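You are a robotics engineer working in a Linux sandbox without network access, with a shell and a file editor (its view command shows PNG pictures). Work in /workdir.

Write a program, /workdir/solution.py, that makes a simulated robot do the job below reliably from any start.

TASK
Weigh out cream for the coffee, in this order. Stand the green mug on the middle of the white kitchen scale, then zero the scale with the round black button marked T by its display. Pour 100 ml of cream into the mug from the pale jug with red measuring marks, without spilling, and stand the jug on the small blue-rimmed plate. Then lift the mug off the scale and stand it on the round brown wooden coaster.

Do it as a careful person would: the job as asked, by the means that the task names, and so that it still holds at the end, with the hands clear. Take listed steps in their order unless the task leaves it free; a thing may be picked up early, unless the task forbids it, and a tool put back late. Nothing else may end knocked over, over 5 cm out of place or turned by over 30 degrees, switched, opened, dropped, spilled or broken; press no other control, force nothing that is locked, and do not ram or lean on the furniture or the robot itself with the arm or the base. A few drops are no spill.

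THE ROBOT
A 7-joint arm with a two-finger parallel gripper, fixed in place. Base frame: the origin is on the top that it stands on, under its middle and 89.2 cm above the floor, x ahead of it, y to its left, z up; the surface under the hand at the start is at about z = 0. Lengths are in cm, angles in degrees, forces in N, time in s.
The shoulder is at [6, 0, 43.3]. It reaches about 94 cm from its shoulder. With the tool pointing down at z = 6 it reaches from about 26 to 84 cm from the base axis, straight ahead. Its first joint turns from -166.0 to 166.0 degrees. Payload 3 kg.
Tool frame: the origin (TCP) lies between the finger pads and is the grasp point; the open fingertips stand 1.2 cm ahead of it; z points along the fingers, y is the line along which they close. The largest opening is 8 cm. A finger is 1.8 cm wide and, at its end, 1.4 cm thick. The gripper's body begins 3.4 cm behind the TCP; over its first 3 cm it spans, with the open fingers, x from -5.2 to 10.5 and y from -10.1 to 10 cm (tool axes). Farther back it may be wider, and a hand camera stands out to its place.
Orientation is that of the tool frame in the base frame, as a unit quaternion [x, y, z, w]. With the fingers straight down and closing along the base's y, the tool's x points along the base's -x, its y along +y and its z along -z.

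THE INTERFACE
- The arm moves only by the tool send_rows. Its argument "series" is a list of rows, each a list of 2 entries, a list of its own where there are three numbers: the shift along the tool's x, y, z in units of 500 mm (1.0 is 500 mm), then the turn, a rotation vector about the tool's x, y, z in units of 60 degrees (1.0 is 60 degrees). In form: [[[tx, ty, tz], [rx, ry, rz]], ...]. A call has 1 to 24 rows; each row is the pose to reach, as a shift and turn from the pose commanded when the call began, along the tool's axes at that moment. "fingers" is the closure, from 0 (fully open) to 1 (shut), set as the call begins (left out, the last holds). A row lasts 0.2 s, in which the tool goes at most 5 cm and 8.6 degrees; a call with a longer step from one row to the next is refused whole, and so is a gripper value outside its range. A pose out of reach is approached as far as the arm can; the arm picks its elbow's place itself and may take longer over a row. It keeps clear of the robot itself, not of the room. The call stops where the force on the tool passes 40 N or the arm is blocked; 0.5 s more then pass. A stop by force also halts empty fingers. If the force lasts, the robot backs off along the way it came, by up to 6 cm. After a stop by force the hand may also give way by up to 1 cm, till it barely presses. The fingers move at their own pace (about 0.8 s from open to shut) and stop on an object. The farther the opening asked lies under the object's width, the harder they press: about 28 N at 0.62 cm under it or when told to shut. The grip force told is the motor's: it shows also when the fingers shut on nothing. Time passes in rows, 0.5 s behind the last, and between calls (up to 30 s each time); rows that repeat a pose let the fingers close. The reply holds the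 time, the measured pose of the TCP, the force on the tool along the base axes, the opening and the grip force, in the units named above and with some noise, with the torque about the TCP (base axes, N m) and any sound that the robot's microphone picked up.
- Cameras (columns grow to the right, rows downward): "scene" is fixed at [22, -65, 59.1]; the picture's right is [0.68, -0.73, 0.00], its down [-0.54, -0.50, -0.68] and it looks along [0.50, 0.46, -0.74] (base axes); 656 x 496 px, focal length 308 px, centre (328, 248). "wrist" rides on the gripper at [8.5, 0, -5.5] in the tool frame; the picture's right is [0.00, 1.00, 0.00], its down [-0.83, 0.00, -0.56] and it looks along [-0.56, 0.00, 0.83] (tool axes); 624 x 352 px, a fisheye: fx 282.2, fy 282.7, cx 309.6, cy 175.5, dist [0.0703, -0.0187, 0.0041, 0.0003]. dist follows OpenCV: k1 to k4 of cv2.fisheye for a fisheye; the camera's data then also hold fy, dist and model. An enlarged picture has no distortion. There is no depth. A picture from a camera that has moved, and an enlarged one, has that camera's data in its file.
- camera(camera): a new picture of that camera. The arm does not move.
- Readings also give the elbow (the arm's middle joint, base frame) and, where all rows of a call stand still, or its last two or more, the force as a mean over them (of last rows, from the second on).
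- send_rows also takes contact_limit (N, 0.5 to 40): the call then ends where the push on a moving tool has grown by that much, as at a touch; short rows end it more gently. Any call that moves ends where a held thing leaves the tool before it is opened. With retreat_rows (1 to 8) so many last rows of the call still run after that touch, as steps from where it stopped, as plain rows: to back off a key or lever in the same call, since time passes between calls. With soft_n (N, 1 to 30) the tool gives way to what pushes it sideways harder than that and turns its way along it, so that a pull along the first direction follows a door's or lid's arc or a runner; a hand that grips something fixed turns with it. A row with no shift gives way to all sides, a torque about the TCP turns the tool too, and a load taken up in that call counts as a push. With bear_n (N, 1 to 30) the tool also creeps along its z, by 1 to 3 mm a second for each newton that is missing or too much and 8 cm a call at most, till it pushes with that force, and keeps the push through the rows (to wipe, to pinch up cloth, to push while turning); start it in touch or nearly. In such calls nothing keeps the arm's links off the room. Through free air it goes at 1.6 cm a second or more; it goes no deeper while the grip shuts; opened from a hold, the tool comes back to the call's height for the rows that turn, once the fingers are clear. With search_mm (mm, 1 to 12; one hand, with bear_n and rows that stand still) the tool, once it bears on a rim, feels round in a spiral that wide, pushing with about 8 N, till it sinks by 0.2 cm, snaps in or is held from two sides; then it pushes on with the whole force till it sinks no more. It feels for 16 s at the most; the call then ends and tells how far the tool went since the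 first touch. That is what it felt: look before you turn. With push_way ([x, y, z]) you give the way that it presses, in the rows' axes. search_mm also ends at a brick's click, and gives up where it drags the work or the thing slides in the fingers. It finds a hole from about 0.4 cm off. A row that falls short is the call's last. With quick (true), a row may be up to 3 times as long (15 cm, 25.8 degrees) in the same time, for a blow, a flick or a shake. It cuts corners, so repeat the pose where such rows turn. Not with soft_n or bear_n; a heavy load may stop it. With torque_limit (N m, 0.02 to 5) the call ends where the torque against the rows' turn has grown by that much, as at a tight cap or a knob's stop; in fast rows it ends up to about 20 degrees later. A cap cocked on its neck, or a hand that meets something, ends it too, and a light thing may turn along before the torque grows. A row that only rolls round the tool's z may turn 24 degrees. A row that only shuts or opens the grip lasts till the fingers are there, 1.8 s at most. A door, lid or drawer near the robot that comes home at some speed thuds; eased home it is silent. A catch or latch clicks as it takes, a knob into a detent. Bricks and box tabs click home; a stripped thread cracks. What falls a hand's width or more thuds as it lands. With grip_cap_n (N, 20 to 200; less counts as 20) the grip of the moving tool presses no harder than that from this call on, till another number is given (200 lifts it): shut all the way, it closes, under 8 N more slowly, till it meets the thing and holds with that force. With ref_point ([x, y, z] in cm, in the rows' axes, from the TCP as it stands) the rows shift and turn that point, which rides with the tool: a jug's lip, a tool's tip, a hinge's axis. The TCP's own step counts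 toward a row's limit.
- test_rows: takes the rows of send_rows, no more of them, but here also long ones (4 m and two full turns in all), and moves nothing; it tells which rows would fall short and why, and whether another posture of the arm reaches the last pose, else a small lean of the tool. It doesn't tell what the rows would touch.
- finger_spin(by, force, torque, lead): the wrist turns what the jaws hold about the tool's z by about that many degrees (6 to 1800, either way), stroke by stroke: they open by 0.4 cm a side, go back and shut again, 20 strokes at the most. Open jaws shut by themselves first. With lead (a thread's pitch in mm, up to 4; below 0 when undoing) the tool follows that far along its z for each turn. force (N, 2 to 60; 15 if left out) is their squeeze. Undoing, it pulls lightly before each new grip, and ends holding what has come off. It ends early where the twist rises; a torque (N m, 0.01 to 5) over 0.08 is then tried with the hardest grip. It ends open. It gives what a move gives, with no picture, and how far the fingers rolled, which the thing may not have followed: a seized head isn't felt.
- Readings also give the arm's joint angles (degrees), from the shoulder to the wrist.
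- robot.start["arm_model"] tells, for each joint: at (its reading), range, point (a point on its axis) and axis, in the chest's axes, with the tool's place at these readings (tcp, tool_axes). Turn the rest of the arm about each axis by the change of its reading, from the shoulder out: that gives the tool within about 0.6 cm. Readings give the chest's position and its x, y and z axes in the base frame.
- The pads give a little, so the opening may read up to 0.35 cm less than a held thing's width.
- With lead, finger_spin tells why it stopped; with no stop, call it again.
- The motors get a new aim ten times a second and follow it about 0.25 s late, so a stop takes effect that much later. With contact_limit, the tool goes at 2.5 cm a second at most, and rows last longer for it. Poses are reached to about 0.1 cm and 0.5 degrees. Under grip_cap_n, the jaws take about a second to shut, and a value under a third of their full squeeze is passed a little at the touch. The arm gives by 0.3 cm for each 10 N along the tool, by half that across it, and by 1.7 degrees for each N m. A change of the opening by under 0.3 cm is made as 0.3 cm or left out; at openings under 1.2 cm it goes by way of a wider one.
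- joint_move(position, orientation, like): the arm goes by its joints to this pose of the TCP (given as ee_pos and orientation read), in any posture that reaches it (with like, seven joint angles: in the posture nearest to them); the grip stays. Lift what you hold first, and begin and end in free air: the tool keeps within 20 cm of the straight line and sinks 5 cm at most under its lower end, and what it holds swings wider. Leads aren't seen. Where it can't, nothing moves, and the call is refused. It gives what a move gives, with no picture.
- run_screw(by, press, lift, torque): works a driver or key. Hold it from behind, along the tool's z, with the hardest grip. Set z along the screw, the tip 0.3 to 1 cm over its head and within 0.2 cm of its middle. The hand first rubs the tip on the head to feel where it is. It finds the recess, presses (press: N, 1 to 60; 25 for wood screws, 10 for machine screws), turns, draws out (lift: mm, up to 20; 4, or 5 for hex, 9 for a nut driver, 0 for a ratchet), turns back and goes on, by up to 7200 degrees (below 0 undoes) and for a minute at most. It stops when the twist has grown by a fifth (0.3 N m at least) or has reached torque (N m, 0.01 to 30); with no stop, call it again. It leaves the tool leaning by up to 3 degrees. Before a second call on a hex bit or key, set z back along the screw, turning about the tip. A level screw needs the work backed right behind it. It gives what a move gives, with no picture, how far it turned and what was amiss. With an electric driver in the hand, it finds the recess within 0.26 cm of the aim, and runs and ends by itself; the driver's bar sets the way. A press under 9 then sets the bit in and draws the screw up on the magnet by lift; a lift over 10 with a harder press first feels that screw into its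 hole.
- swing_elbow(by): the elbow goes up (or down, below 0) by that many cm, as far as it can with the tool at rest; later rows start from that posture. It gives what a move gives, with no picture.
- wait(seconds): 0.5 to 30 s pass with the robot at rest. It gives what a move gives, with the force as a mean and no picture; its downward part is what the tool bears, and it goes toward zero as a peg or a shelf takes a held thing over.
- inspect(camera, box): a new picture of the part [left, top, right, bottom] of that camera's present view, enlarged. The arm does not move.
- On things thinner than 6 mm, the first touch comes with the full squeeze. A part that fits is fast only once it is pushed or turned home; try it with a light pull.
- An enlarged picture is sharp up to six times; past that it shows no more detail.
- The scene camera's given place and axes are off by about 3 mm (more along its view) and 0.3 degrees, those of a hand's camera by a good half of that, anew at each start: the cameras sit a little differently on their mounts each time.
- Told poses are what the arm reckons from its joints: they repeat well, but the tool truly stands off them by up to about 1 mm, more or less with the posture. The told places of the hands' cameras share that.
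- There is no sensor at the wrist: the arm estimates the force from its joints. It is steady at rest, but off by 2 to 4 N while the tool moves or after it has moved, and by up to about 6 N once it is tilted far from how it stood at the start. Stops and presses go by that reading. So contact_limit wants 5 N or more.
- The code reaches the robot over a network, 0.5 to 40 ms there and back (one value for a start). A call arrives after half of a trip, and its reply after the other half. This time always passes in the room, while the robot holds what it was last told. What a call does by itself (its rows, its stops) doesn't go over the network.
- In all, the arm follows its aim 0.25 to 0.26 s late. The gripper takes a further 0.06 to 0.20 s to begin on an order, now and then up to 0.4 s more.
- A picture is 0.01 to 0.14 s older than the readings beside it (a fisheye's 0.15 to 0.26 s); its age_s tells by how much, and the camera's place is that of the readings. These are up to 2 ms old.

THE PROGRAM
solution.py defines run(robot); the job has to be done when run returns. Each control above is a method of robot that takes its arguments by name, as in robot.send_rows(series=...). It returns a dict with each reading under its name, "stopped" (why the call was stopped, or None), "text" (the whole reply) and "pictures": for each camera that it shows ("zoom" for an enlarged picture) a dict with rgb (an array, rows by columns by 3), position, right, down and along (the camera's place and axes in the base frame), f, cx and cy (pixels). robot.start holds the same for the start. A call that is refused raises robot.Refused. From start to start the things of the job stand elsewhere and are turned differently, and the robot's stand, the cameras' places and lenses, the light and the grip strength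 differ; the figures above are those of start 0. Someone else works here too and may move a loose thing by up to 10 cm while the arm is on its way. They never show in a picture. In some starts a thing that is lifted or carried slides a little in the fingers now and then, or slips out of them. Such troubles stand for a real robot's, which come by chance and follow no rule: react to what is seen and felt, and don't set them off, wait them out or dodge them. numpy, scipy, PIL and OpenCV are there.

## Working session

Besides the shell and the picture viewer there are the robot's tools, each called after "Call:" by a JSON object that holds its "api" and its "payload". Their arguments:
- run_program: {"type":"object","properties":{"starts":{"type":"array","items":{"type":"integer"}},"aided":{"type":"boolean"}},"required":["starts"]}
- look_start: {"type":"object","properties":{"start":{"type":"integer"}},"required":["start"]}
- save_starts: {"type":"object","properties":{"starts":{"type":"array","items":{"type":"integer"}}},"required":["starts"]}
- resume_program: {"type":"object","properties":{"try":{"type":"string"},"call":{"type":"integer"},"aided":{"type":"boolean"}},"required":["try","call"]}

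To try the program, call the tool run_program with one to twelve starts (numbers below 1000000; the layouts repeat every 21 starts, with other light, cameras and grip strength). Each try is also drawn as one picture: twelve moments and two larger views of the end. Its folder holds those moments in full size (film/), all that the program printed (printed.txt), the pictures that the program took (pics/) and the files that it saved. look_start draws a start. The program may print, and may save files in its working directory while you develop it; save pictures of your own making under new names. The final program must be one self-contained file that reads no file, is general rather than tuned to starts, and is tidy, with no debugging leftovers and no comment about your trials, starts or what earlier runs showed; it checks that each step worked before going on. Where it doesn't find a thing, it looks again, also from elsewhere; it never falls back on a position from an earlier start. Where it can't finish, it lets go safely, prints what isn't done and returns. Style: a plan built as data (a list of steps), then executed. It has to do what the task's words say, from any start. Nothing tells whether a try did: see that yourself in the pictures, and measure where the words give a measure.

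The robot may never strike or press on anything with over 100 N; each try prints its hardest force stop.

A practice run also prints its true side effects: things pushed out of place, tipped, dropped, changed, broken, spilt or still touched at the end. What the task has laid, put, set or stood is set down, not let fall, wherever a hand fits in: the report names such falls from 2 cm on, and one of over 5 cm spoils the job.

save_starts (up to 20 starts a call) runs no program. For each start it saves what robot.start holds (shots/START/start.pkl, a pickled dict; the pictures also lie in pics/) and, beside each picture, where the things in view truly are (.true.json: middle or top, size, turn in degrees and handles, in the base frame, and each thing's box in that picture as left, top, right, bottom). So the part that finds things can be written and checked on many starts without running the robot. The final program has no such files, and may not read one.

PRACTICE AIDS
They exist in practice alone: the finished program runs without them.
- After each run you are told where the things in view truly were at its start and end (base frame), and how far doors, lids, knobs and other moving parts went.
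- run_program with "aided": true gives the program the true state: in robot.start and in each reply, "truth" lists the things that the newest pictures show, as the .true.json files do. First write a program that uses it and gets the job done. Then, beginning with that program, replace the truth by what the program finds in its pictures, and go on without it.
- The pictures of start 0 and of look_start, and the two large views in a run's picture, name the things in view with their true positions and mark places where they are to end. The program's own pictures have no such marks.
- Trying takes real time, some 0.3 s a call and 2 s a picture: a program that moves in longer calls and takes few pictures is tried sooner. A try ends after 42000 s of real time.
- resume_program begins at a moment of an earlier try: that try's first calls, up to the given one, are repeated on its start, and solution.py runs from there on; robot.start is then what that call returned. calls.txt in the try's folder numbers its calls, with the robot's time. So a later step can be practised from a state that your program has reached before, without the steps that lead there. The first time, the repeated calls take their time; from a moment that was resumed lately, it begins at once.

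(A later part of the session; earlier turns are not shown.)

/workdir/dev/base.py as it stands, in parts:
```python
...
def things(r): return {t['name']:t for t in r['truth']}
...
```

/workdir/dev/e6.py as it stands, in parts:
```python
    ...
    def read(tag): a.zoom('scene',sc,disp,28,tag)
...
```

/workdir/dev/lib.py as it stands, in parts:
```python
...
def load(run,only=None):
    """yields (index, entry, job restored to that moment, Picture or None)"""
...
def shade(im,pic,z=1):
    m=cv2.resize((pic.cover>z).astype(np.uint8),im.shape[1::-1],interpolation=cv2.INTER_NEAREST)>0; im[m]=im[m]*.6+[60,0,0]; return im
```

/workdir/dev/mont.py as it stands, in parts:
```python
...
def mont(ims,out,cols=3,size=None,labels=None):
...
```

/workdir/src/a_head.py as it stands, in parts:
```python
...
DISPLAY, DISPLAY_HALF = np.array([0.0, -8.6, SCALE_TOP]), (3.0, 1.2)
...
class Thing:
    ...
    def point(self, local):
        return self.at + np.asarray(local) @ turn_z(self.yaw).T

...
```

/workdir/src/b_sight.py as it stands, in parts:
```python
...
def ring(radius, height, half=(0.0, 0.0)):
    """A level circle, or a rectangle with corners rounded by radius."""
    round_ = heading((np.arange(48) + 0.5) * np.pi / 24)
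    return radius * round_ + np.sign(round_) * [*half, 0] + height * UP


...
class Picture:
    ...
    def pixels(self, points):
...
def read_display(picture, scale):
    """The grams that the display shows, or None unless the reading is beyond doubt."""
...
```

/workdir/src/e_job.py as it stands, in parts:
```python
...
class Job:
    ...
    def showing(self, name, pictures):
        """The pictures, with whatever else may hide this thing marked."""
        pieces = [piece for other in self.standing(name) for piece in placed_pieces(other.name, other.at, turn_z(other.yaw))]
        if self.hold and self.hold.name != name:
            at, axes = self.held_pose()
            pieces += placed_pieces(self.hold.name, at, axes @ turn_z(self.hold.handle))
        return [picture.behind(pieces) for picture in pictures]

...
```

```bash
cd /workdir && cat src/d_arm.py; cat dev/hooks.py dev/crutch.py dev/lib.py dev/show.py dev/build.sh
```

```text
# ---------------------------------------------------------------------------------------------
# The robot: motions and pictures
# ---------------------------------------------------------------------------------------------

AJAR, SHUT = 0.7, 1.0       # closures: 2.4 cm open, and pinching


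@dataclass
class Frame:
    """A frame that rides with the tool: where it is now, and the tool's place and axes in it."""
    key: np.ndarray
    offset: np.ndarray
    grip: np.ndarray


class Arm:
    def __init__(self, robot):
        self.robot, self.model = robot, ArmModel(robot.start)
        self.lens = Picture(robot.start["pictures"]["wrist"])
        self.scene_lens = Picture(robot.start["pictures"]["scene"])
        self.note(robot.start)
        self.aim = self.p, self.axes

    def note(self, reply):
        self.p, self.axes = np.array(reply["ee_pos"]), Rotation.from_quat(reply["orientation"]).as_matrix()
        self.q, self.gap, self.time = rad(reply["joint angles"]), reply["finger_gap"], reply["time_s"]
        return reply

    def wait(self, seconds):
        return self.note(self.robot.wait(seconds=seconds))

    def fingers(self, closure):
        self.note(self.robot.send_rows(series=[[[0, 0, 0], [0, 0, 0]]] * 4, fingers=closure))

    def rows(self, p, axes):
        """The poses as rows from the pose last commanded."""
        shifts = (p - self.aim[0]) @ self.aim[1] / 50
        turns = Rotation.from_matrix(self.aim[1].T @ axes).as_rotvec(degrees=True) / 60
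        return np.stack([shifts, turns], 1).tolist()

    def glide(self, frame, goal, pace=2.5, **options):
        """Take the frame to the goal key at up to pace cm a row. Returns why it stopped short, if it did."""
        start = frame.key
        p, axes = tool_pose(start + np.linspace(0, 1, 9)[:, None] * (goal - start), frame.offset, frame.grip)
        # Whatever the tool is off the start of the path fades out along it.
        off, askew = self.aim[0] - p[0], Rotation.from_matrix(self.aim[1] @ axes[0].T).as_rotvec()
        length = np.linalg.norm(np.diff(p, axis=0), axis=1).sum() + np.linalg.norm(off)
        turn = np.linalg.norm((goal - start)[3:]) + np.linalg.norm(askew)
        effort = max(length / pace, turn / rad(min(2.5 * pace, 8)))
        calls = int(effort / 15) + 1
        for call in range(calls):
            t = np.linspace(0, 1, max(int(1.55 * effort / calls) + 1, 3) + 1)[1:]
            t = (call + t * t * (3 - 2 * t)) / calls
            p, axes = tool_pose(start + t[:, None] * (goal - start), frame.offset, frame.grip)
            p, axes = p + np.outer(1 - t, off), Rotation.from_rotvec(np.outer(1 - t, askew)).as_matrix() @ axes
            reply = self.note(self.robot.send_rows(series=self.rows(p, axes), **options))
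            frame.key, self.aim = start + t[-1] * (goal - start), (p[-1], axes[-1])
            if reply["stopped"] or np.linalg.norm(self.p - p[-1]) > 0.8:
                self.aim = self.p, self.axes
                frame.key = self.measured_key(frame)
                return reply["stopped"] or "the arm fell short"
        return None

    def measured_key(self, frame):
        """Where the readings put the frame."""
        axes = self.axes @ frame.grip.T
        yaw = frame.key[3] + wrap(bearing(axes[:, 1]) - np.pi / 2 - frame.key[3])
        return key(self.p - axes @ frame.offset, yaw, np.arctan2(-axes[2, 0], axes[2, 2]))

    def follow(self, frame, keys, pace=2.5):
        for goal in keys:
            stopped = self.glide(frame, goal, pace)
            if stopped:
                raise Trouble(f"a move was cut short ({stopped})")

    def can_follow(self, frame, keys):
        """Ask the robot whether it would get along the keys."""
        legs = np.vstack([frame.key, keys])
        marks = np.append(0, np.cumsum(np.abs(np.diff(legs, axis=0)) @ [1, 1, 1, 20, 20] + 1e-6))
        dense = np.stack([np.interp(np.linspace(0, marks[-1], 25)[1:], marks, column) for column in legs.T], 1)
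        return not self.robot.test_rows(series=self.rows(*tool_pose(dense, frame.offset, frame.grip))).get("would fall short")

    def travel(self, options, obstacles):
        """Go through free air to where the cheapest option begins that can be reached."""
        options = options.best(12)
        for i, goal in enumerate(options.first_q):
            way = self.model.transit(self.q, goal, obstacles)
            try:
                for q in way or []:
                    p, axes = (pose[0] for pose in self.model.forward(q[None])[:2])
                    reply = self.note(self.robot.joint_move(position=p.tolist(), like=np.degrees(q).tolist(),
                                                            orientation=Rotation.from_matrix(axes).as_quat().tolist()))
                    self.aim = (self.p, self.axes) if reply["stopped"] else (p, axes)
                    if reply["stopped"]:
                        raise Trouble(f"a free move was cut short ({reply['stopped']})")
            except self.robot.Refused:
                continue
            if way:
                return options[[i]], Frame(options.paths[0][i, 0], options.offset[i], options.grip[i])
        raise Trouble("the arm finds no way there")

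    def own_pieces(self, camera):
        """The parts of the robot that can hide things from this camera."""
        state = self.model.forward(self.q[None])
        centres, radii = self.model.all_balls(state) if camera == "scene" else self.model.link_balls(state, UPPER_ARM_BALLS)
        pieces = [centre + radius * BALL for centre, radius in zip(centres[0], radii)]
        pieces += [np.vstack([ring(rounding, z, (length, width)) for z in (bottom, min(top, 90))]) + [x, y, 0]
                   for x, y, _, length, width, rounding, bottom, top in STAND]
        for side in (-1, 1):
            finger = [(x, side * (self.gap / 2 + y), z) for x in (-1.1, 1.1)
                      for y, z in ((-0.1, 1.3), (1.6, 1.3), (-0.1, -0.9), (3.2, -3.4), (1.0, -3.4))]
            pieces.append(self.p + np.array(finger) @ self.axes.T)
        palm = [(x, y, -3.3) for x in (-2.2, 2.2) for y in (-10.3, 0, 10.3)]
        return pieces + [self.p + np.array(half) @ self.axes.T for half in (palm[:2] + palm[3:5], palm[1:3] + palm[4:])]

    def picture(self, camera):
        reply = self.robot.camera(camera=camera)
        return Picture(reply["pictures"][camera]).behind(self.own_pieces(camera))

    def close_up(self, camera, points):
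        """An enlarged picture of the points, or None if they are out of the camera's view."""
        lens = self.scene_lens
        if camera == "wrist":
            lens = self.lens
            lens.eye, lens.axes = self.p + self.axes @ CAMERA_IN_TOOL, self.axes @ CAMERA_AXES
        pixels = lens.pixels(points)
        middle, half = (pixels.max(0) + pixels.min(0)) / 2, max(0.6 * np.ptp(pixels, axis=0).max(), 30)
        if (middle < 5).any() or (middle > lens.size - 5).any():
            return None
        box = np.clip([middle - half, middle + half], 0, lens.size).astype(int).ravel().tolist()
        reply = self.robot.inspect(camera=camera, box=box)
        return Picture(reply["pictures"]["zoom"]).behind(self.own_pieces(camera))

# ---- development hooks ----
import pickle, time, traceback
NOTES=[]; _print=print
def print(*a,**k):
    t=' '.join(map(str,a)); NOTES.append(t)
    if not t.startswith(('   pour','   pin','   look','   grip','   display','Done','   [send_rows] heard: click')): _print(t)
LOG=[]; TRUTH={}; RAW={}
NAMES={'green mug':'mug','pitcher of cream':'jug','used side plate':'plate','birch coaster':'coaster'}
def truth_things(tr):
    T={}
    for t in tr:
        y=rad(t.get('yaw',0))
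        if t['name'] in NAMES:
            n=NAMES[t['name']]; off={'mug':1.75,'jug':2.15}.get(n,0)
            T[n]=Thing(n,np.array([*t['centre'][:2],t['foot_top_z'][0]])-off*heading(y),y,t['tilt'])
        if t['name']=='kitchen scale pan': T['scale']=Thing('scale',np.array([*t['top'][:2],0])-1.8*heading(y+np.pi/2),y)
    return T
class Spy:
    def __init__(s,r): s.r=r; s.start=r.start; s.Refused=r.Refused; s.job=None; s.see(r.start); s.t=0
    def see(s,rep):
        for n,t in truth_things(rep.get('truth') or []).items():
            h=s.job.hold.name if getattr(s,'job',None) and s.job.hold else None
            if n in TRUTH and n!=h and apart(t.at,TRUTH[n].at)>.8 and n!=getattr(s,'lasth',None): print('   [truth] %s moved'%n,TRUTH[n].at.round(1),'->',t.at.round(1),'yaw %.0f->%.0f'%tuple(np.degrees([TRUTH[n].yaw,t.yaw])),'tilt',t.score,'t',rep.get('time_s'),'tcp',rep.get('ee_pos'))
            TRUTH[n]=t
    def __getattr__(s,name):
        def call(**kw):
            w0=time.time()
            try: rep=getattr(s.r,name)(**kw)
            except s.Refused as e: print('   [refused]',name,e); raise
            s.see(rep); j=s.job; s.t=rep.get('time_s',s.t)
            if j and j.hold: s.lasth=j.hold.name
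            elif name=='joint_move': s.lasth=None
            if rep.get('stopped') and 'as much as was asked' not in rep['stopped']: print('   [stopped]',name,rep['stopped'],'t',s.t)
            if name=='test_rows' and rep.get('would fall short'): print('   [test]',rep['text'][:300])
            for w in ('out of reach','heard'):
                if name!='test_rows' and w in rep['text']: i=rep['text'].index(w); print('   [%s]'%name,rep['text'][i:i+100].split('\n')[0],'t',s.t)
            fr=[f.name for f in traceback.extract_stack()[:-1]]; fr=fr[len(fr)-fr[::-1].index('_run'):] if '_run' in fr else fr
            LOG.append(dict(wall=time.time()-w0,call=name,kw={k:v for k,v in kw.items() if k!='series'},rep={k:(v if k!='pictures' else {c:{a:b for a,b in p.items() if a!='rgb'} for c,p in v.items()}) for k,v in rep.items() if k!='text'},stack=fr,things=copy.deepcopy({n:vars(t) for n,t in j.things.items()}) if j else {},hold=copy.deepcopy(vars(j.hold)) if j and j.hold else None,shift=j.scene_shift if j else 0,truth={n:vars(t) for n,t in TRUTH.items()}))
            return rep
        return call
_init=Job.__init__
def init(self,robot): _init(self,robot); robot.job=self
Job.__init__=init
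def err(n,t):
    if n not in TRUTH: return ''
    return 'err %.2f dz %.1f yaw %.0f'%(apart(t.at,TRUTH[n].at),t.at[2]-TRUTH[n].at[2],np.degrees(wrap(t.yaw-TRUTH[n].yaw)) if n not in DISCS else 0)
def wrapm(name,after):
    f=getattr(Job,name)
    def g(self,*a,**k):
        r=f(self,*a,**k); after(self,r,*a); return r
    g.__name__=name; setattr(Job,name,g)
wrapm('look_closely',lambda s,r,n,at,p:print('   look',n,r,*(('%.2f'%s.things[n].score,err(n,s.things[n])) if r else (at.round(0),)),'t',s.arm.time))
wrapm('pinpoint',lambda s,r,n,w:print('   pin',n,r,'%.2f'%s.things[n].score,err(n,s.things[n])))
wrapm('read_from_above',lambda s,r:print('   display',r))
def _cg(s,r):
    n=s.hold.name; at,ax=s.held_pose()
    print('   grip',n,'gap',s.arm.gap,*(('d',((TRUTH[n].at-at)@ax).round(2),'tilt',TRUTH[n].score,'yaw %.0f'%np.degrees(wrap(TRUTH[n].yaw-s.hold.key[3]-s.hold.handle))) if n in TRUTH else ()),'t',s.arm.time)
wrapm('check_grip',_cg)
_run=run
_run.__code__=_run.__code__.replace(co_name='_run')
def run(robot):
    t0=time.time(); spy=Spy(robot)
    try: _run(spy)
    except Exception: print(traceback.format_exc())
    print('   real %.0f s, cpu %.0f s, sim %.0f s, calls %d'%(time.time()-t0,time.process_time(),spy.t,len(LOG)))
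    pickle.dump((dict(robot.start),LOG),open('log.pkl','wb')); open('notes.txt','w').write('\n'.join(NOTES))

def _fix(s,n):
    if n in TRUTH and (n not in s.things or apart(s.things[n].at,TRUTH[n].at)>.6 or (n not in DISCS and abs(wrap(s.things[n].yaw-TRUTH[n].yaw))>rad(15))):
        print('   [crutch]',n); s.things[n]=replace(TRUTH[n],score=.5)
_lc,_pp,_gl=Job.look_closely,Job.pinpoint,Job.glance
def look_closely(s,n,at,p):
    r=_lc(s,n,at,p)
    if r or (n in TRUTH and apart(at,TRUTH[n].at)<12): _fix(s,n); return True
    return r
def pinpoint(s,n,w): _pp(s,n,w); _fix(s,n); return True
def glance(s,w=None):
    r=_gl(s,w)
    for t in s.standing(): _fix(s,t.name)
    return r
Job.look_closely,Job.pinpoint,Job.glance=look_closely,pinpoint,glance
import sys,pickle,json,time,os,glob
sys.path.insert(0,'/workdir/dev'); from mont import mont
for _f in sorted(glob.glob('/workdir/src/[abc]_*.py')): exec(compile(open(_f).read(),_f,'exec'))
NAMES={'green mug':'mug','pitcher of cream':'jug','used side plate':'plate','birch coaster':'coaster'}
def truth_things(tr):
    T={}
    for t in tr:
        y=rad(t.get('yaw',0))
        if t['name'] in NAMES:
            n=NAMES[t['name']]; off={'mug':1.75,'jug':2.15}.get(n,0)
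            T[n]=Thing(n,np.array([*t['centre'][:2],t['foot_top_z'][0]])-off*heading(y),y)
        if t['name']=='kitchen scale pan': T['scale']=Thing('scale',np.array([*t['top'][:2],0])-1.8*heading(y+np.pi/2),y)
    return T
def shot(s):
    st=pickle.load(open(f'/workdir/shots/{s}/start.pkl','rb'))
    tr=json.load(open(f'/workdir/shots/{s}/pics/000_scene.true.json'))['things']+json.load(open(f'/workdir/shots/{s}/pics/000_wrist.true.json'))['things']
    return st,truth_things(tr)
def draw(pic,things,k=1,col=(255,0,255),im=None):
    if im is None: im=cv2.resize(pic.rgb[...,::-1],None,fx=k,fy=k,interpolation=cv2.INTER_CUBIC)
    for t in things:
        P,N=outline(placed_pieces(t.name,t.at,turn_z(t.yaw)),pic.eye,90)
        for u in pic.pixels(P): 
            u=(u+.5)*k-.5
            if abs(u).max()<5000: cv2.circle(im,tuple(np.round(u*8).astype(int).tolist()),5,col,-1,cv2.LINE_AA,3)
    return im
for _f in sorted(glob.glob('/workdir/src/[de]_*.py')): exec(compile(open(_f).read(),_f,'exec'))
class FakeRobot:
    Refused=type('Refused',(Exception,),{})
    def __init__(s,st): s.start=st
def load(run,only=None):
    """yields (index, entry, job restored to that moment, Picture or None)"""
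    d=glob.glob('/workdir/runs/%03d_start%s'%(int(str(run).split(':')[0]),(str(run).split(':')+['*'])[1]))[0]; st,L=pickle.load(open(d+'/log.pkl','rb')); rep=st; files=iter(sorted(glob.glob(d+'/pics/*.png'))[2:])
    for i,e in enumerate(L):
        if 'ee_pos' in e['rep']: rep=e['rep']
        if not e['rep'].get('pictures'): continue
        list(e['rep']['pictures'].values())[0]['rgb']=cv2.imread(next(files))[...,::-1].copy()
        if only and not only(i,e): continue
        j=Job(FakeRobot(st)); j.arm.note(rep); j.things.update({n:Thing(**t) for n,t in e['things'].items()}); j.hold=Hold(**e['hold']) if e['hold'] else None; j.scene_shift=e['shift']
        cam=e['kw']['camera']; pic=Picture(list(e['rep']['pictures'].values())[0]).behind(j.arm.own_pieces(cam))
        if cam=='scene': pic.eye=pic.eye+e['shift']
        e['T']={n:Thing(**t) for n,t in e['truth'].items()}; e['cam']=cam; e['zoom']=e['call']=='inspect'; e['tag']='/'.join(e['stack'][-5:-2])
        yield i,e,j,pic
def shade(im,pic,z=1):
    m=cv2.resize((pic.cover>z).astype(np.uint8),im.shape[1::-1],interpolation=cv2.INTER_NEAREST)>0; im[m]=im[m]*.6+[60,0,0]; return im
exec(open('/workdir/dev/lib.py').read())
run=sys.argv[1]; want=[a for a in sys.argv[2:] if a.isdigit()]; ims=[];lab=[]
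for i,e,j,pic in load(run):
    if not want: 
        if not e['zoom']: print(i,e['cam'][0],e['stack'][0],[s for s in e['stack'] if s in('look_closely','pick_up','glance','check_grip','check_stands')][-1:],e['hold'] and e['hold']['name'],end=' | ')
        continue
    if str(i) in want:
        im=draw(pic,[t for t in e['T'].values() if not(j.hold and j.hold.name==t.name)] if 'T' in sys.argv else j.standing())
        if j.hold:
            at,ax=j.held_pose(); P,N=outline(placed_pieces(j.hold.name,at,ax@turn_z(j.hold.handle)),pic.eye,90)
            for u in pic.pixels(P): cv2.circle(im,tuple(np.round(u).astype(int).tolist()),1,(0,0,255),-1)
        ims.append(shade(im,pic) if 'S' in sys.argv else im); lab.append('%d'%i)
if want: mont(ims,'/workdir/dev/m.png',2,(560,316 if all(i.shape[0]==352 for i in ims) else 420),lab)
#!/bin/sh
# build.sh [dev]: joins the parts into solution.py
cd /workdir
python3 - "$@" <<'P'
import sys,glob
s='\n\n\n'.join(open(f).read().strip('\n') for f in sorted(glob.glob('src/*.py')))+'\n'
for f in sys.argv[1:]: s+=open('dev/%s.py'%f).read()
compile(s,'solution.py','exec'); open('solution.py','w').write(s); print(s.count('\n'),'lines')
P
```

```bash
cd /workdir && cat src/e_job.py
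```

```text
# ---------------------------------------------------------------------------------------------
# Skills
# ---------------------------------------------------------------------------------------------

GOOD_FIT = 0.45
ANY_THING = (0, 0, 0, 200, 200, 0, 0, 13.0)         # where something not yet found may stand
CELLS = np.array([(x, y, 0.0) for x in range(-25, 101, 25) for y in range(-100, 101, 25) if np.hypot(x, y) < 110])
LOOKOUTS = 52 * heading(rad([0, 50, -50, 95, -95]))
NEAREST = {"scale": 1.2, "plate": 2.5, "coaster": 1.8}      # how far off the middle a vessel may stand


@dataclass
class Hold(Frame):
    """A vessel in the fingers."""
    name: str
    handle: float           # the handle's bearing in the frame
    came_from: np.ndarray


class Job:
    def __init__(self, robot):
        self.arm, self.things, self.hold = Arm(robot), {}, None
        self.planner = Planner(self.arm.model, self.things)
        self.scene_shift = np.zeros(3)
        self.failed_pours = []

    # -- Looking ------------------------------------------------------------------------------

    def picture(self, camera):
        picture = self.arm.picture(camera)
        if camera == "scene":
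            picture.eye = picture.eye + self.scene_shift
        return picture

    def held_pose(self):
        axes = self.arm.axes @ self.hold.grip.T
        return self.arm.p - axes @ self.hold.offset, axes

    def standing(self, *without):
        return [thing for name, thing in self.things.items()
                if name not in without and not (self.hold and self.hold.name == name)]

    def showing(self, name, pictures):
        """The pictures, with whatever else may hide this thing marked."""
        pieces = [piece for other in self.standing(name) for piece in placed_pieces(other.name, other.at, turn_z(other.yaw))]
        if self.hold and self.hold.name != name:
            at, axes = self.held_pose()
            pieces += placed_pieces(self.hold.name, at, axes @ turn_z(self.hold.handle))
        return [picture.behind(pieces) for picture in pictures]

    def taken(self, name, height):
        """The room that other things take up at this height."""
        bodies = [prisms(other)[0] for other in self.standing(name)] + STAND
        return [body for body in bodies if body[6] <= height + 0.5 < body[7]]

    def floors(self, name, at):
        """The heights at which a thing near this place could be standing."""
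        bases = [base for base in self.standing(*VESSELS) if apart(base.at, at) < FOOTPRINT[base.name] + 8]
        return [0.0] + [base.top[2] for base in bases if name in VESSELS]

    def floor_at(self, at):
        under = [base for base in self.standing(*VESSELS) if prism_distance(at * [1, 1, 0], prisms(base)) < 0.1]
        return under[0].top[2] if under else 0.0

    def spot(self, name, pictures, near):
        """The thing's best fit within 12 cm of a place."""
        fits = [refine(pictures, best_near(pictures, name, np.append(near[:2], z), self.taken(name, z)))
                for z in self.floors(name, near)]
        if name in VESSELS:
            fits = [fit for fit in fits if abs(self.floor_at(fit.at) - fit.at[2]) < 0.1] or fits
        return max(fits, key=lambda fit: fit.score)

    def travel(self, options):
        unknown = [ANY_THING] if len(self.things) < len(FOOTPRINT) else []
        return self.arm.travel(options, self.planner.obstacles() + unknown)

    def view(self, points, distances=(34, 42, 50)):
        """Take the wrist camera over the points."""
        self.travel(self.planner.views(points, distances, self.arm.q))

    def guesses(self, name, pictures):
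        """Places where the thing seems to be, likeliest first."""
        pictures = self.showing(name, pictures)
        fits = [best_near(pictures, name, cell, self.taken(name, 0)) for cell in CELLS]
        return sorted((fit for fit in fits if fit.score > GOOD_FIT), key=lambda fit: -fit.score)

    def look_closely(self, name, at, pictures):
        """Fit the thing in a picture from close above. Returns whether it is there."""
        height = VESSELS[name].height if name in VESSELS else 2.0
        self.view(at + ring(FOOTPRINT[name], height + 0.5)[::6])
        pictures.append(self.picture("wrist"))
        shown = self.showing(name, pictures[-1:])
        fit = self.spot(name, shown, at)
        if fit.score > GOOD_FIT:
            self.things[name] = facing(shown[0], fit)
        return fit.score > GOOD_FIT

    def find(self, name, pictures=None):
        """Find a thing anew: where it was, then where the pictures suggest, then from other places."""
        pictures, tried = pictures or [], []
        if name in self.things:
            if self.look_closely(name, self.things[name].at, pictures):
                return self.things[name]
            pictures.append(self.picture("scene"))
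        for lookout in [None, *LOOKOUTS]:
            if lookout is not None:
                self.view(lookout[None], (55, 48))
                pictures += [self.picture("scene"), self.picture("wrist")]
            fresh = [fit.at for fit in self.guesses(name, pictures[-6:]) if all(apart(fit.at, at) > 5 for at in tried)]
            for at in fresh[:1]:
                tried.append(at)
                if self.look_closely(name, at, pictures):
                    return self.things[name]
        raise Hopeless(f"the {name} is not to be seen standing anywhere")

    def glance(self, wrist=None):
        """Without moving, bring the places of the standing things up to date."""
        pictures = [wrist or self.picture("wrist"), self.picture("scene")]
        for old in self.standing():
            shown = self.showing(old.name, pictures)
            still = refine(shown, old)
            moved = self.spot(old.name, shown, old.at) if still.score < 0.7 else still
            if moved.score > max(GOOD_FIT + 0.05, still.score + 0.12) and apart(moved.at, old.at) > 1.5:
                print(f"The {old.name} has been moved.")
                self.things[old.name] = facing(shown[0], moved) if old.name in VESSELS else replace(
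                    moved, yaw=old.yaw + wrap(2 * (moved.yaw - old.yaw)) / 2)
        return pictures

    def pinpoint(self, name, wrist):
        """Correct a thing's place by the wrist camera, if that sees it well. Returns whether it does."""
        fit = refine(self.showing(name, [wrist]), self.things[name])
        if fit.score > GOOD_FIT:
            self.things[name] = fit
        return fit.score > GOOD_FIT

    def reading(self, cameras=("wrist", "scene")):
        """The grams on the display as seen from where the arm is, or None."""
        scale = self.things["scale"]
        for camera in cameras:
            picture = self.arm.close_up(camera, scale.point(DISPLAY + ring(0.1, 0, (4.0, 2.2))))
            if picture:
                picture.eye = picture.eye + (self.scene_shift if camera == "scene" else 0)
                grams = read_display(self.showing("scale", [picture])[0], scale)
                if grams is not None:
                    return grams
        return None

    def read_from_above(self):
        grams = self.reading()
        for distances in [(30, 38), (44, 52)]:
            if grams is None:
                self.view(self.things["scale"].point(DISPLAY + ring(0.1, 0.5, DISPLAY_HALF)[::6]), distances)
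                self.pinpoint("scale", self.picture("wrist"))
                grams = self.reading()
        if grams is None:
            raise Trouble("the display cannot be read")
        return grams

    # -- Handling -----------------------------------------------------------------------------

    def holding(self):
        hold = self.hold
        return self.planner.holding(self.arm.q, hold.key[:3], hold.key[3], hold.offset, hold.grip, hold.handle)

    def check_grip(self):
        """Make sure that the vessel is still held, and see how it hangs. Returns the wrist picture."""
        hold = self.hold
        wrist = self.picture("wrist")
        if self.arm.gap < 0.12:
            raise Trouble(f"the {hold.name} is not in the fingers")
        return wrist

    def pick_up(self, name, onward):
        """Pinch the vessel's wall in a way that suits what is to come, and lift it."""
        thing, vessel = self.things[name], VESSELS[name]
        plans = onward(self.planner.lift(self.planner.grasps(name).best(300, 2), name))
        if not len(plans):
            raise Trouble(f"no grip on the {name} lets the arm do the rest")
        self.arm.fingers(AJAR)
        plan, frame = self.travel(plans.best(12, 1))
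        for height in (vessel.pinch_depth + FINGERTIP + 1.8, 0.0):
            wrist = self.picture("wrist")
            if not self.pinpoint(name, wrist) or apart(self.things[name].at, thing.at) > 1.2:
                raise Trouble(f"the {name} is no longer where it was")
            goal = raised(key(self.things[name].at, frame.key[3]), height)
            if height:
                self.arm.follow(frame, [goal])
            elif self.arm.glide(frame, goal, 0.8, contact_limit=8):
                raise Trouble(f"the fingers ran into the {name}")
        self.arm.fingers(SHUT)
        self.hold = Hold(frame.key, frame.offset, frame.grip, name, plan.handle[0], thing.at)
        if not 0.12 < self.arm.gap < 1.0:
            raise Trouble(f"the fingers did not get the {name}'s wall")
        self.arm.follow(self.hold, plan.paths[2][0, 1:], 1.0)

    def route(self, plans):
        """The cheapest of the plans that the robot agrees it can follow."""
        plans = plans.best(6)
        for i in range(len(plans)):
            if self.arm.can_follow(self.hold, np.vstack([path[i, 1:] for path in plans.paths[1:3]])):
                return plans[[i]]
        raise Trouble(f"there is no way on with the {self.hold.name} held like this")

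    def carry(self, keys):
        """Follow a planned route; its legs in line with each other are run as one."""
        keys = np.vstack([self.hold.key, keys])
        keys = keys[np.append(True, np.abs(np.diff(keys, axis=0)).max(1) > 0.02)]
        legs = unit(np.diff(keys, axis=0))
        corner = (legs * np.roll(legs, -1, 0)).sum(1) < 0.999
        corner[-1:] = True
        self.arm.follow(self.hold, keys[1:][corner])

    def lower(self, keys):
        """Bring the vessel down along the keys till it stands, let go and draw the fingers out."""
        hold, floor = self.hold, keys[-1]
        self.arm.follow(hold, keys[:-1], 0.8)
        stopped = self.arm.glide(hold, raised(floor, 0.5), 0.8, contact_limit=6)
        for _ in range(3):
            before = hold.key[2]
            stopped = self.arm.glide(hold, raised(floor, -0.7), 0.15, contact_limit=5)
            if hold.key[2] < floor[2] + 0.2 or hold.key[2] > before - 0.1:
                break
        if not stopped or hold.key[2] > floor[2] + 1.6:
            raise Trouble(f"the {hold.name} did not come to stand where it should")
        self.arm.fingers(AJAR)
        self.things[hold.name], self.hold = Thing(hold.name, floor[:3], hold.key[3] + hold.handle), None
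        self.arm.follow(hold, [raised(hold.key, 3.5)], 1.2)
        self.arm.follow(hold, [raised(floor, APPROACH)])

    def spot_on(self, base, name):
        """The middle of the base, or as near to it as the robot's stand lets the vessel come."""
        spot = self.things[base].top
        out = way_out(spot, VESSELS[name])
        return spot + unit(out) * max(0.0, np.linalg.norm(out) - 1.5)

    def set_downs(self, options, name, base):
        def yaw_cost(handle):
            """On the scale the handle should point away from the display."""
            return 2 * ramp(np.abs(wrap(handle - self.things["scale"].yaw - np.pi / 2)), rad(45), rad(130))

        return self.planner.set_downs(options, name, self.spot_on(base, name), yaw_cost if base == "scale" else None)

    def recover(self):
        """Get back to empty fingers in free air, with nothing let fall."""
        hold, arm = self.hold, self.arm
        arm.wait(0.5)
        if hold and 0.12 < arm.gap < 1.0:
            arm.glide(hold, key(hold.key[:3] + UP, hold.key[3]), 1.5)
            plan = self.route(self.planner.set_downs(self.holding(), hold.name, hold.came_from))
            self.carry(plan.paths[1][0, 1:])
            self.lower(plan.paths[2][0, 1:])
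            return
        if hold:
            self.things[hold.name] = replace(self.things[hold.name], at=np.append(hold.key[:2], self.floor_at(hold.key[:3])))
            self.hold = None
        arm.fingers(AJAR)
        frame = Frame(key(arm.p, 0.0), np.zeros(3), arm.axes)
        arm.glide(frame, raised(frame.key, max(0.0, 21 - arm.p[2])), 1.5, contact_limit=15)
        self.glance()
        for name in VESSELS:
            self.find(name)

    # -- Steps --------------------------------------------------------------------------------

    def survey(self):
        pictures = [self.picture("scene"), self.picture("wrist")]
        for name in ("scale", "plate", "mug", "coaster", "jug"):
            if name not in self.things:
                self.find(name, pictures)
            if name == "scale":
                scale = self.things["scale"]
                seen = refine(pictures[:1], scale)
                if seen.score > GOOD_FIT:
                    self.scene_shift = self.scene_shift + scale.at - seen.at
                    pictures[0].eye = pictures[0].eye + scale.at - seen.at

    def stand(self, name, base):
        if not self.hold:
            self.pick_up(name, lambda options: self.set_downs(options, name, base))
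        plan = None
        for _ in range(5):
            wrist = self.glance(self.check_grip())[0]
            arrived = plan and apart(self.hold.key[:3], self.things[base].top) < 6
            if arrived:
                self.pinpoint(base, wrist)
                error = self.spot_on(base, name) - plan.end[0, :3]
                if np.linalg.norm(error[:2]) < 1.0:
                    break
            plan = self.route(self.set_downs(self.holding(), name, base))
            self.carry(plan.paths[1][0, 1:])
        else:
            raise Trouble(f"the {base} does not stay in one place")
        self.lower(plan.paths[2][0, 1:] + [*error[:2], 0, 0, 0])
        self.check_stands(name, base)

    def check_stands(self, name, base):
        off = apart(self.find(name).at, self.things[base].top)
        if off > NEAREST[base]:
            raise Trouble(f"the {name} stands {off:.1f} cm off the middle of the {base}")

    def zero_scale(self):
        if abs(self.read_from_above()) < 50:
            print("The scale shows next to nothing already.")
        self.arm.fingers(SHUT)
        for force in (6, 12, 20, 30):
            _, frame = self.travel(self.planner.presses(self.things["scale"].point(BUTTON), self.arm.q))
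            before = self.things["scale"].point(BUTTON)
            self.pinpoint("scale", self.glance()[0])
            button = key(self.things["scale"].point(BUTTON), *frame.key[3:])
            if apart(button[:3], before) > 1.0:
                raise Trouble("the scale is no longer where it was")
            self.arm.follow(frame, [raised(button, 5)])
            if self.arm.glide(frame, raised(button, 0.6), 1.0, contact_limit=8):
                raise Trouble("the fingers met something on their way to the button")
            self.arm.glide(frame, raised(button, -0.35 - 0.035 * force), 0.25, contact_limit=force)
            self.arm.follow(frame, [raised(button, 17)])
            self.arm.wait(1.0)
            if abs(self.read_from_above()) <= 1:
                return
        raise Trouble("the display does not go to zero")

    def pours(self, options):
        return self.set_downs(self.planner.pours(options).best(200, 3 if len(options) > 1 else None), "jug", "plate")

    def pour(self):
        if not self.hold:
            self.pick_up("jug", self.pours)
        plan = None
        for _ in range(5):
            wrist = self.glance(self.check_grip())[0]
            if plan and apart(self.things["mug"].at, planned_for) < 1.0:
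                break
            planned_for = self.things["mug"].at
            plan = self.route(self.pours(self.holding()))
            self.carry(plan.paths[1][0, 1:])
        else:
            raise Trouble("the mug does not stay in one place")
        self.pinpoint("scale", wrist)
        self.tip(TILT_WATCH)
        grams = self.meter_out()
        self.tip(0.0)
        print(f"The scale shows {grams} g of cream.")

    def tip(self, tilt, pace=2.5):
        """Turn the jug to this tilt, with its lip kept on the planned track."""
        mouth, yaw, now = self.things["mug"].at + VESSELS["mug"].height * UP, *self.hold.key[3:]
        knots = [k for k in rad([15, 30, 42, 54]) if min(now, tilt) + 0.05 < k < max(now, tilt) - 0.05]
        tilts = np.array(sorted(knots, reverse=tilt < now) + [tilt])
        self.arm.follow(self.hold, pour_key(mouth, yaw + 0 * tilts, tilts), pace)

    def meter_out(self):
        """Tip the jug little by little, ever more slowly as the display nears the target."""
        tilt, before, then, blind = TILT_WATCH, None, 0.0, 0
        for _ in range(120):
            grams = self.reading()
            print("   pour", np.degrees(tilt).round(1), grams, self.arm.time)
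            if grams is None:
                blind += 1
                tilt += rad(2.5 if not before else -3)
                if blind > 6:
                    raise Trouble("the display cannot be read")
                self.tip(tilt)
                continue
            span, missing = self.arm.time - then, TARGET_GRAMS - grams
            rate = 0.0 if before is None else max(grams - before, 0) / span
            before, then = grams, self.arm.time
            if missing <= 1.1 * rate + 0.3:
                self.tip(tilt - rad(10), 3.2)
                self.arm.wait(0.5)
                before = self.reading()
                if before is None or before >= TARGET_GRAMS - 2:
                    return before
                self.tip(tilt)
                then = self.arm.time
                continue
            # The flow in g/s is about the square of the degrees by which the jug is past brimming.
            wanted = np.clip(missing / 5, 1.7, 8)
            tilt += rad(np.clip(0.8 * (np.sqrt(wanted) - np.sqrt(rate)) + 0.11 * min(wanted, rate), -1.5, 2.5))
            if tilt > rad(85):
                raise Hopeless("the jug is empty")
            self.tip(tilt)
        raise Trouble("the cream does not run")


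# ---------------------------------------------------------------------------------------------
# The plan
# ---------------------------------------------------------------------------------------------

PLAN = [
    ("find the things", Job.survey, ()),
    ("stand the mug on the middle of the scale", Job.stand, ("mug", "scale")),
    ("zero the scale", Job.zero_scale, ()),
    ("pour 100 ml of cream into the mug", Job.pour, ()),
    ("stand the jug on the plate", Job.stand, ("jug", "plate")),
    ("stand the mug on the coaster", Job.stand, ("mug", "coaster")),
]
ATTEMPTS = 5


def run(robot):
    job = Job(robot)
    for number, (words, skill, arguments) in enumerate(PLAN):
        for attempt in range(1, ATTEMPTS + 1):
            try:
                skill(job, *arguments)
                print(f"Done: {words}.")
                break
            except (Trouble, robot.Refused) as trouble:
                print(f"Trying to {words}: {trouble}.")
                job.recover()
                if isinstance(trouble, Hopeless) or attempt == ATTEMPTS:
                    print("Not done: " + "; ".join(step[0] for step in PLAN[number:]) + ".")
                    return
```

```bash
cd /workdir && export OPENBLAS_NUM_THREADS=1 && head -60 runs/014_start6/notes.txt; cat > dev/t1.py <<'E'
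exec(open('/workdir/dev/lib.py').read())
ims=[];lab=[]
for run in ('14:6','14:13','14:8'):
    n=0
    for i,e,j,pic in load(run,lambda i,e:'meter_out' in e['stack']):
        if n in (0,1,10,11):
            im=pic.rgb[...,::-1].copy(); p=j.showing('scale',[pic])[0]
            for u in p.pixels(j.things['scale'].point(DISPLAY+ring(.05,0,DISPLAY_HALF))): cv2.circle(im,tuple(np.round(u).astype(int).tolist()),2,(0,0,255),-1)
            ims.append(shade(im,p,2.3)); lab.append('%s %d %s %s'%(run,i,e['cam'],read_display(p,j.things['scale'])))
        n+=1
        if n>11: break
mont(ims,'dev/m.png',4,(280,280),lab)
E
python3 dev/t1.py
```

```text
   look scale True 0.69 err 0.30 dz 0.0 yaw 0 t 8.7
   look plate True 0.80 err 0.29 dz 0.0 yaw 0 t 11.1
   look mug True 0.62 err 0.42 dz 0.0 yaw 0 t 14.5
   look coaster True 0.70 err 0.21 dz 0.0 yaw 0 t 18.3
   look jug True 0.64 err 0.21 dz 0.0 yaw 2 t 22.9
Done: find the things.
   pin mug True 0.70 err 0.33 dz 0.0 yaw 0
   pin mug True 0.71 err 0.28 dz 0.0 yaw 0
   grip mug gap 0.78 d [ 0.02  0.06 -0.09] tilt 1 yaw -1 t 38.6
   grip mug gap 0.78 d [ 0.03  0.06 -0.12] tilt 1 yaw -1 t 43.5
   pin scale True 0.51 err 0.47 dz 0.0 yaw 0
   look mug True 0.72 err 0.28 dz 0.0 yaw 0 t 53.7
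Done: stand the mug on the middle of the scale.
   display 380
   pin scale True 0.65 err 0.39 dz 0.0 yaw 0
   [send_rows] heard: click t 64.8
   display 0
Done: zero the scale.
   pin jug True 0.62 err 0.37 dz 0.0 yaw 2
   pin jug True 0.50 err 0.39 dz 0.0 yaw 2
   grip jug gap 0.3 d [-0.22  0.33 -0.16] tilt 1 yaw 0 t 83.0
   grip jug gap 0.3 d [-0.19  0.29 -0.21] tilt 1 yaw 0 t 87.8
   pin scale True 0.46 err 0.48 dz 0.0 yaw 0
   pour 30.0 None 91.0
   pour 32.5 None 92.2
   pour 35.0 None 93.5
   pour 37.5 None 94.8
   pour 40.0 None 96.1
   pour 42.5 None 97.4
   pour 45.0 None 98.7
Trying to pour 100 ml of cream into the mug: the display cannot be read.
   pin jug True 0.69 err 0.35 dz 0.0 yaw -0
   pin jug True 0.51 err 0.33 dz 0.0 yaw -0
   grip jug gap 0.3 d [-0.19  0.11 -0.14] tilt 1 yaw 0 t 130.0
   grip jug gap 0.3 d [-0.25  0.21 -0.13] tilt 1 yaw 0 t 134.9
   pin scale True 0.45 err 0.42 dz 0.0 yaw 0
   pour 30.0 None 138.0
   pour 32.5 None 139.3
   pour 35.0 None 140.6
   pour 37.5 None 141.9
   pour 40.0 None 143.1
   pour 42.5 None 144.4
   pour 45.0 None 145.7
Trying to pour 100 ml of cream into the mug: the display cannot be read.
   pin jug True 0.71 err 0.37 dz 0.0 yaw -0
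   pin jug True 0.48 err 0.36 dz 0.0 yaw -0
   grip jug gap 0.3 d [-0.13  0.26 -0.16] tilt 1 yaw 0 t 176.6
   grip jug gap 0.3 d [-0.22  0.19 -0.14] tilt 1 yaw 0 t 181.3
   pin scale True 0.46 err 0.39 dz 0.0 yaw 0
   pour 30.0 None 184.5
   pour 32.5 None 185.8
   pour 35.0 None 187.1
   pour 37.5 None 188.3
   pour 40.0 None 189.6
   pour 42.5 None 190.9
   pour 45.0 None 192.1
Trying to pour 100 ml of cream into the mug: the display cannot be read.
   pin jug True 0.71 err 0.32 dz 0.0 yaw -0
   pin jug True 0.51 err 0.32 dz 0.0 yaw -0
   grip jug gap 0.3 d [-0.18  0.15 -0.17] tilt 1 yaw 0 t 223.3
```

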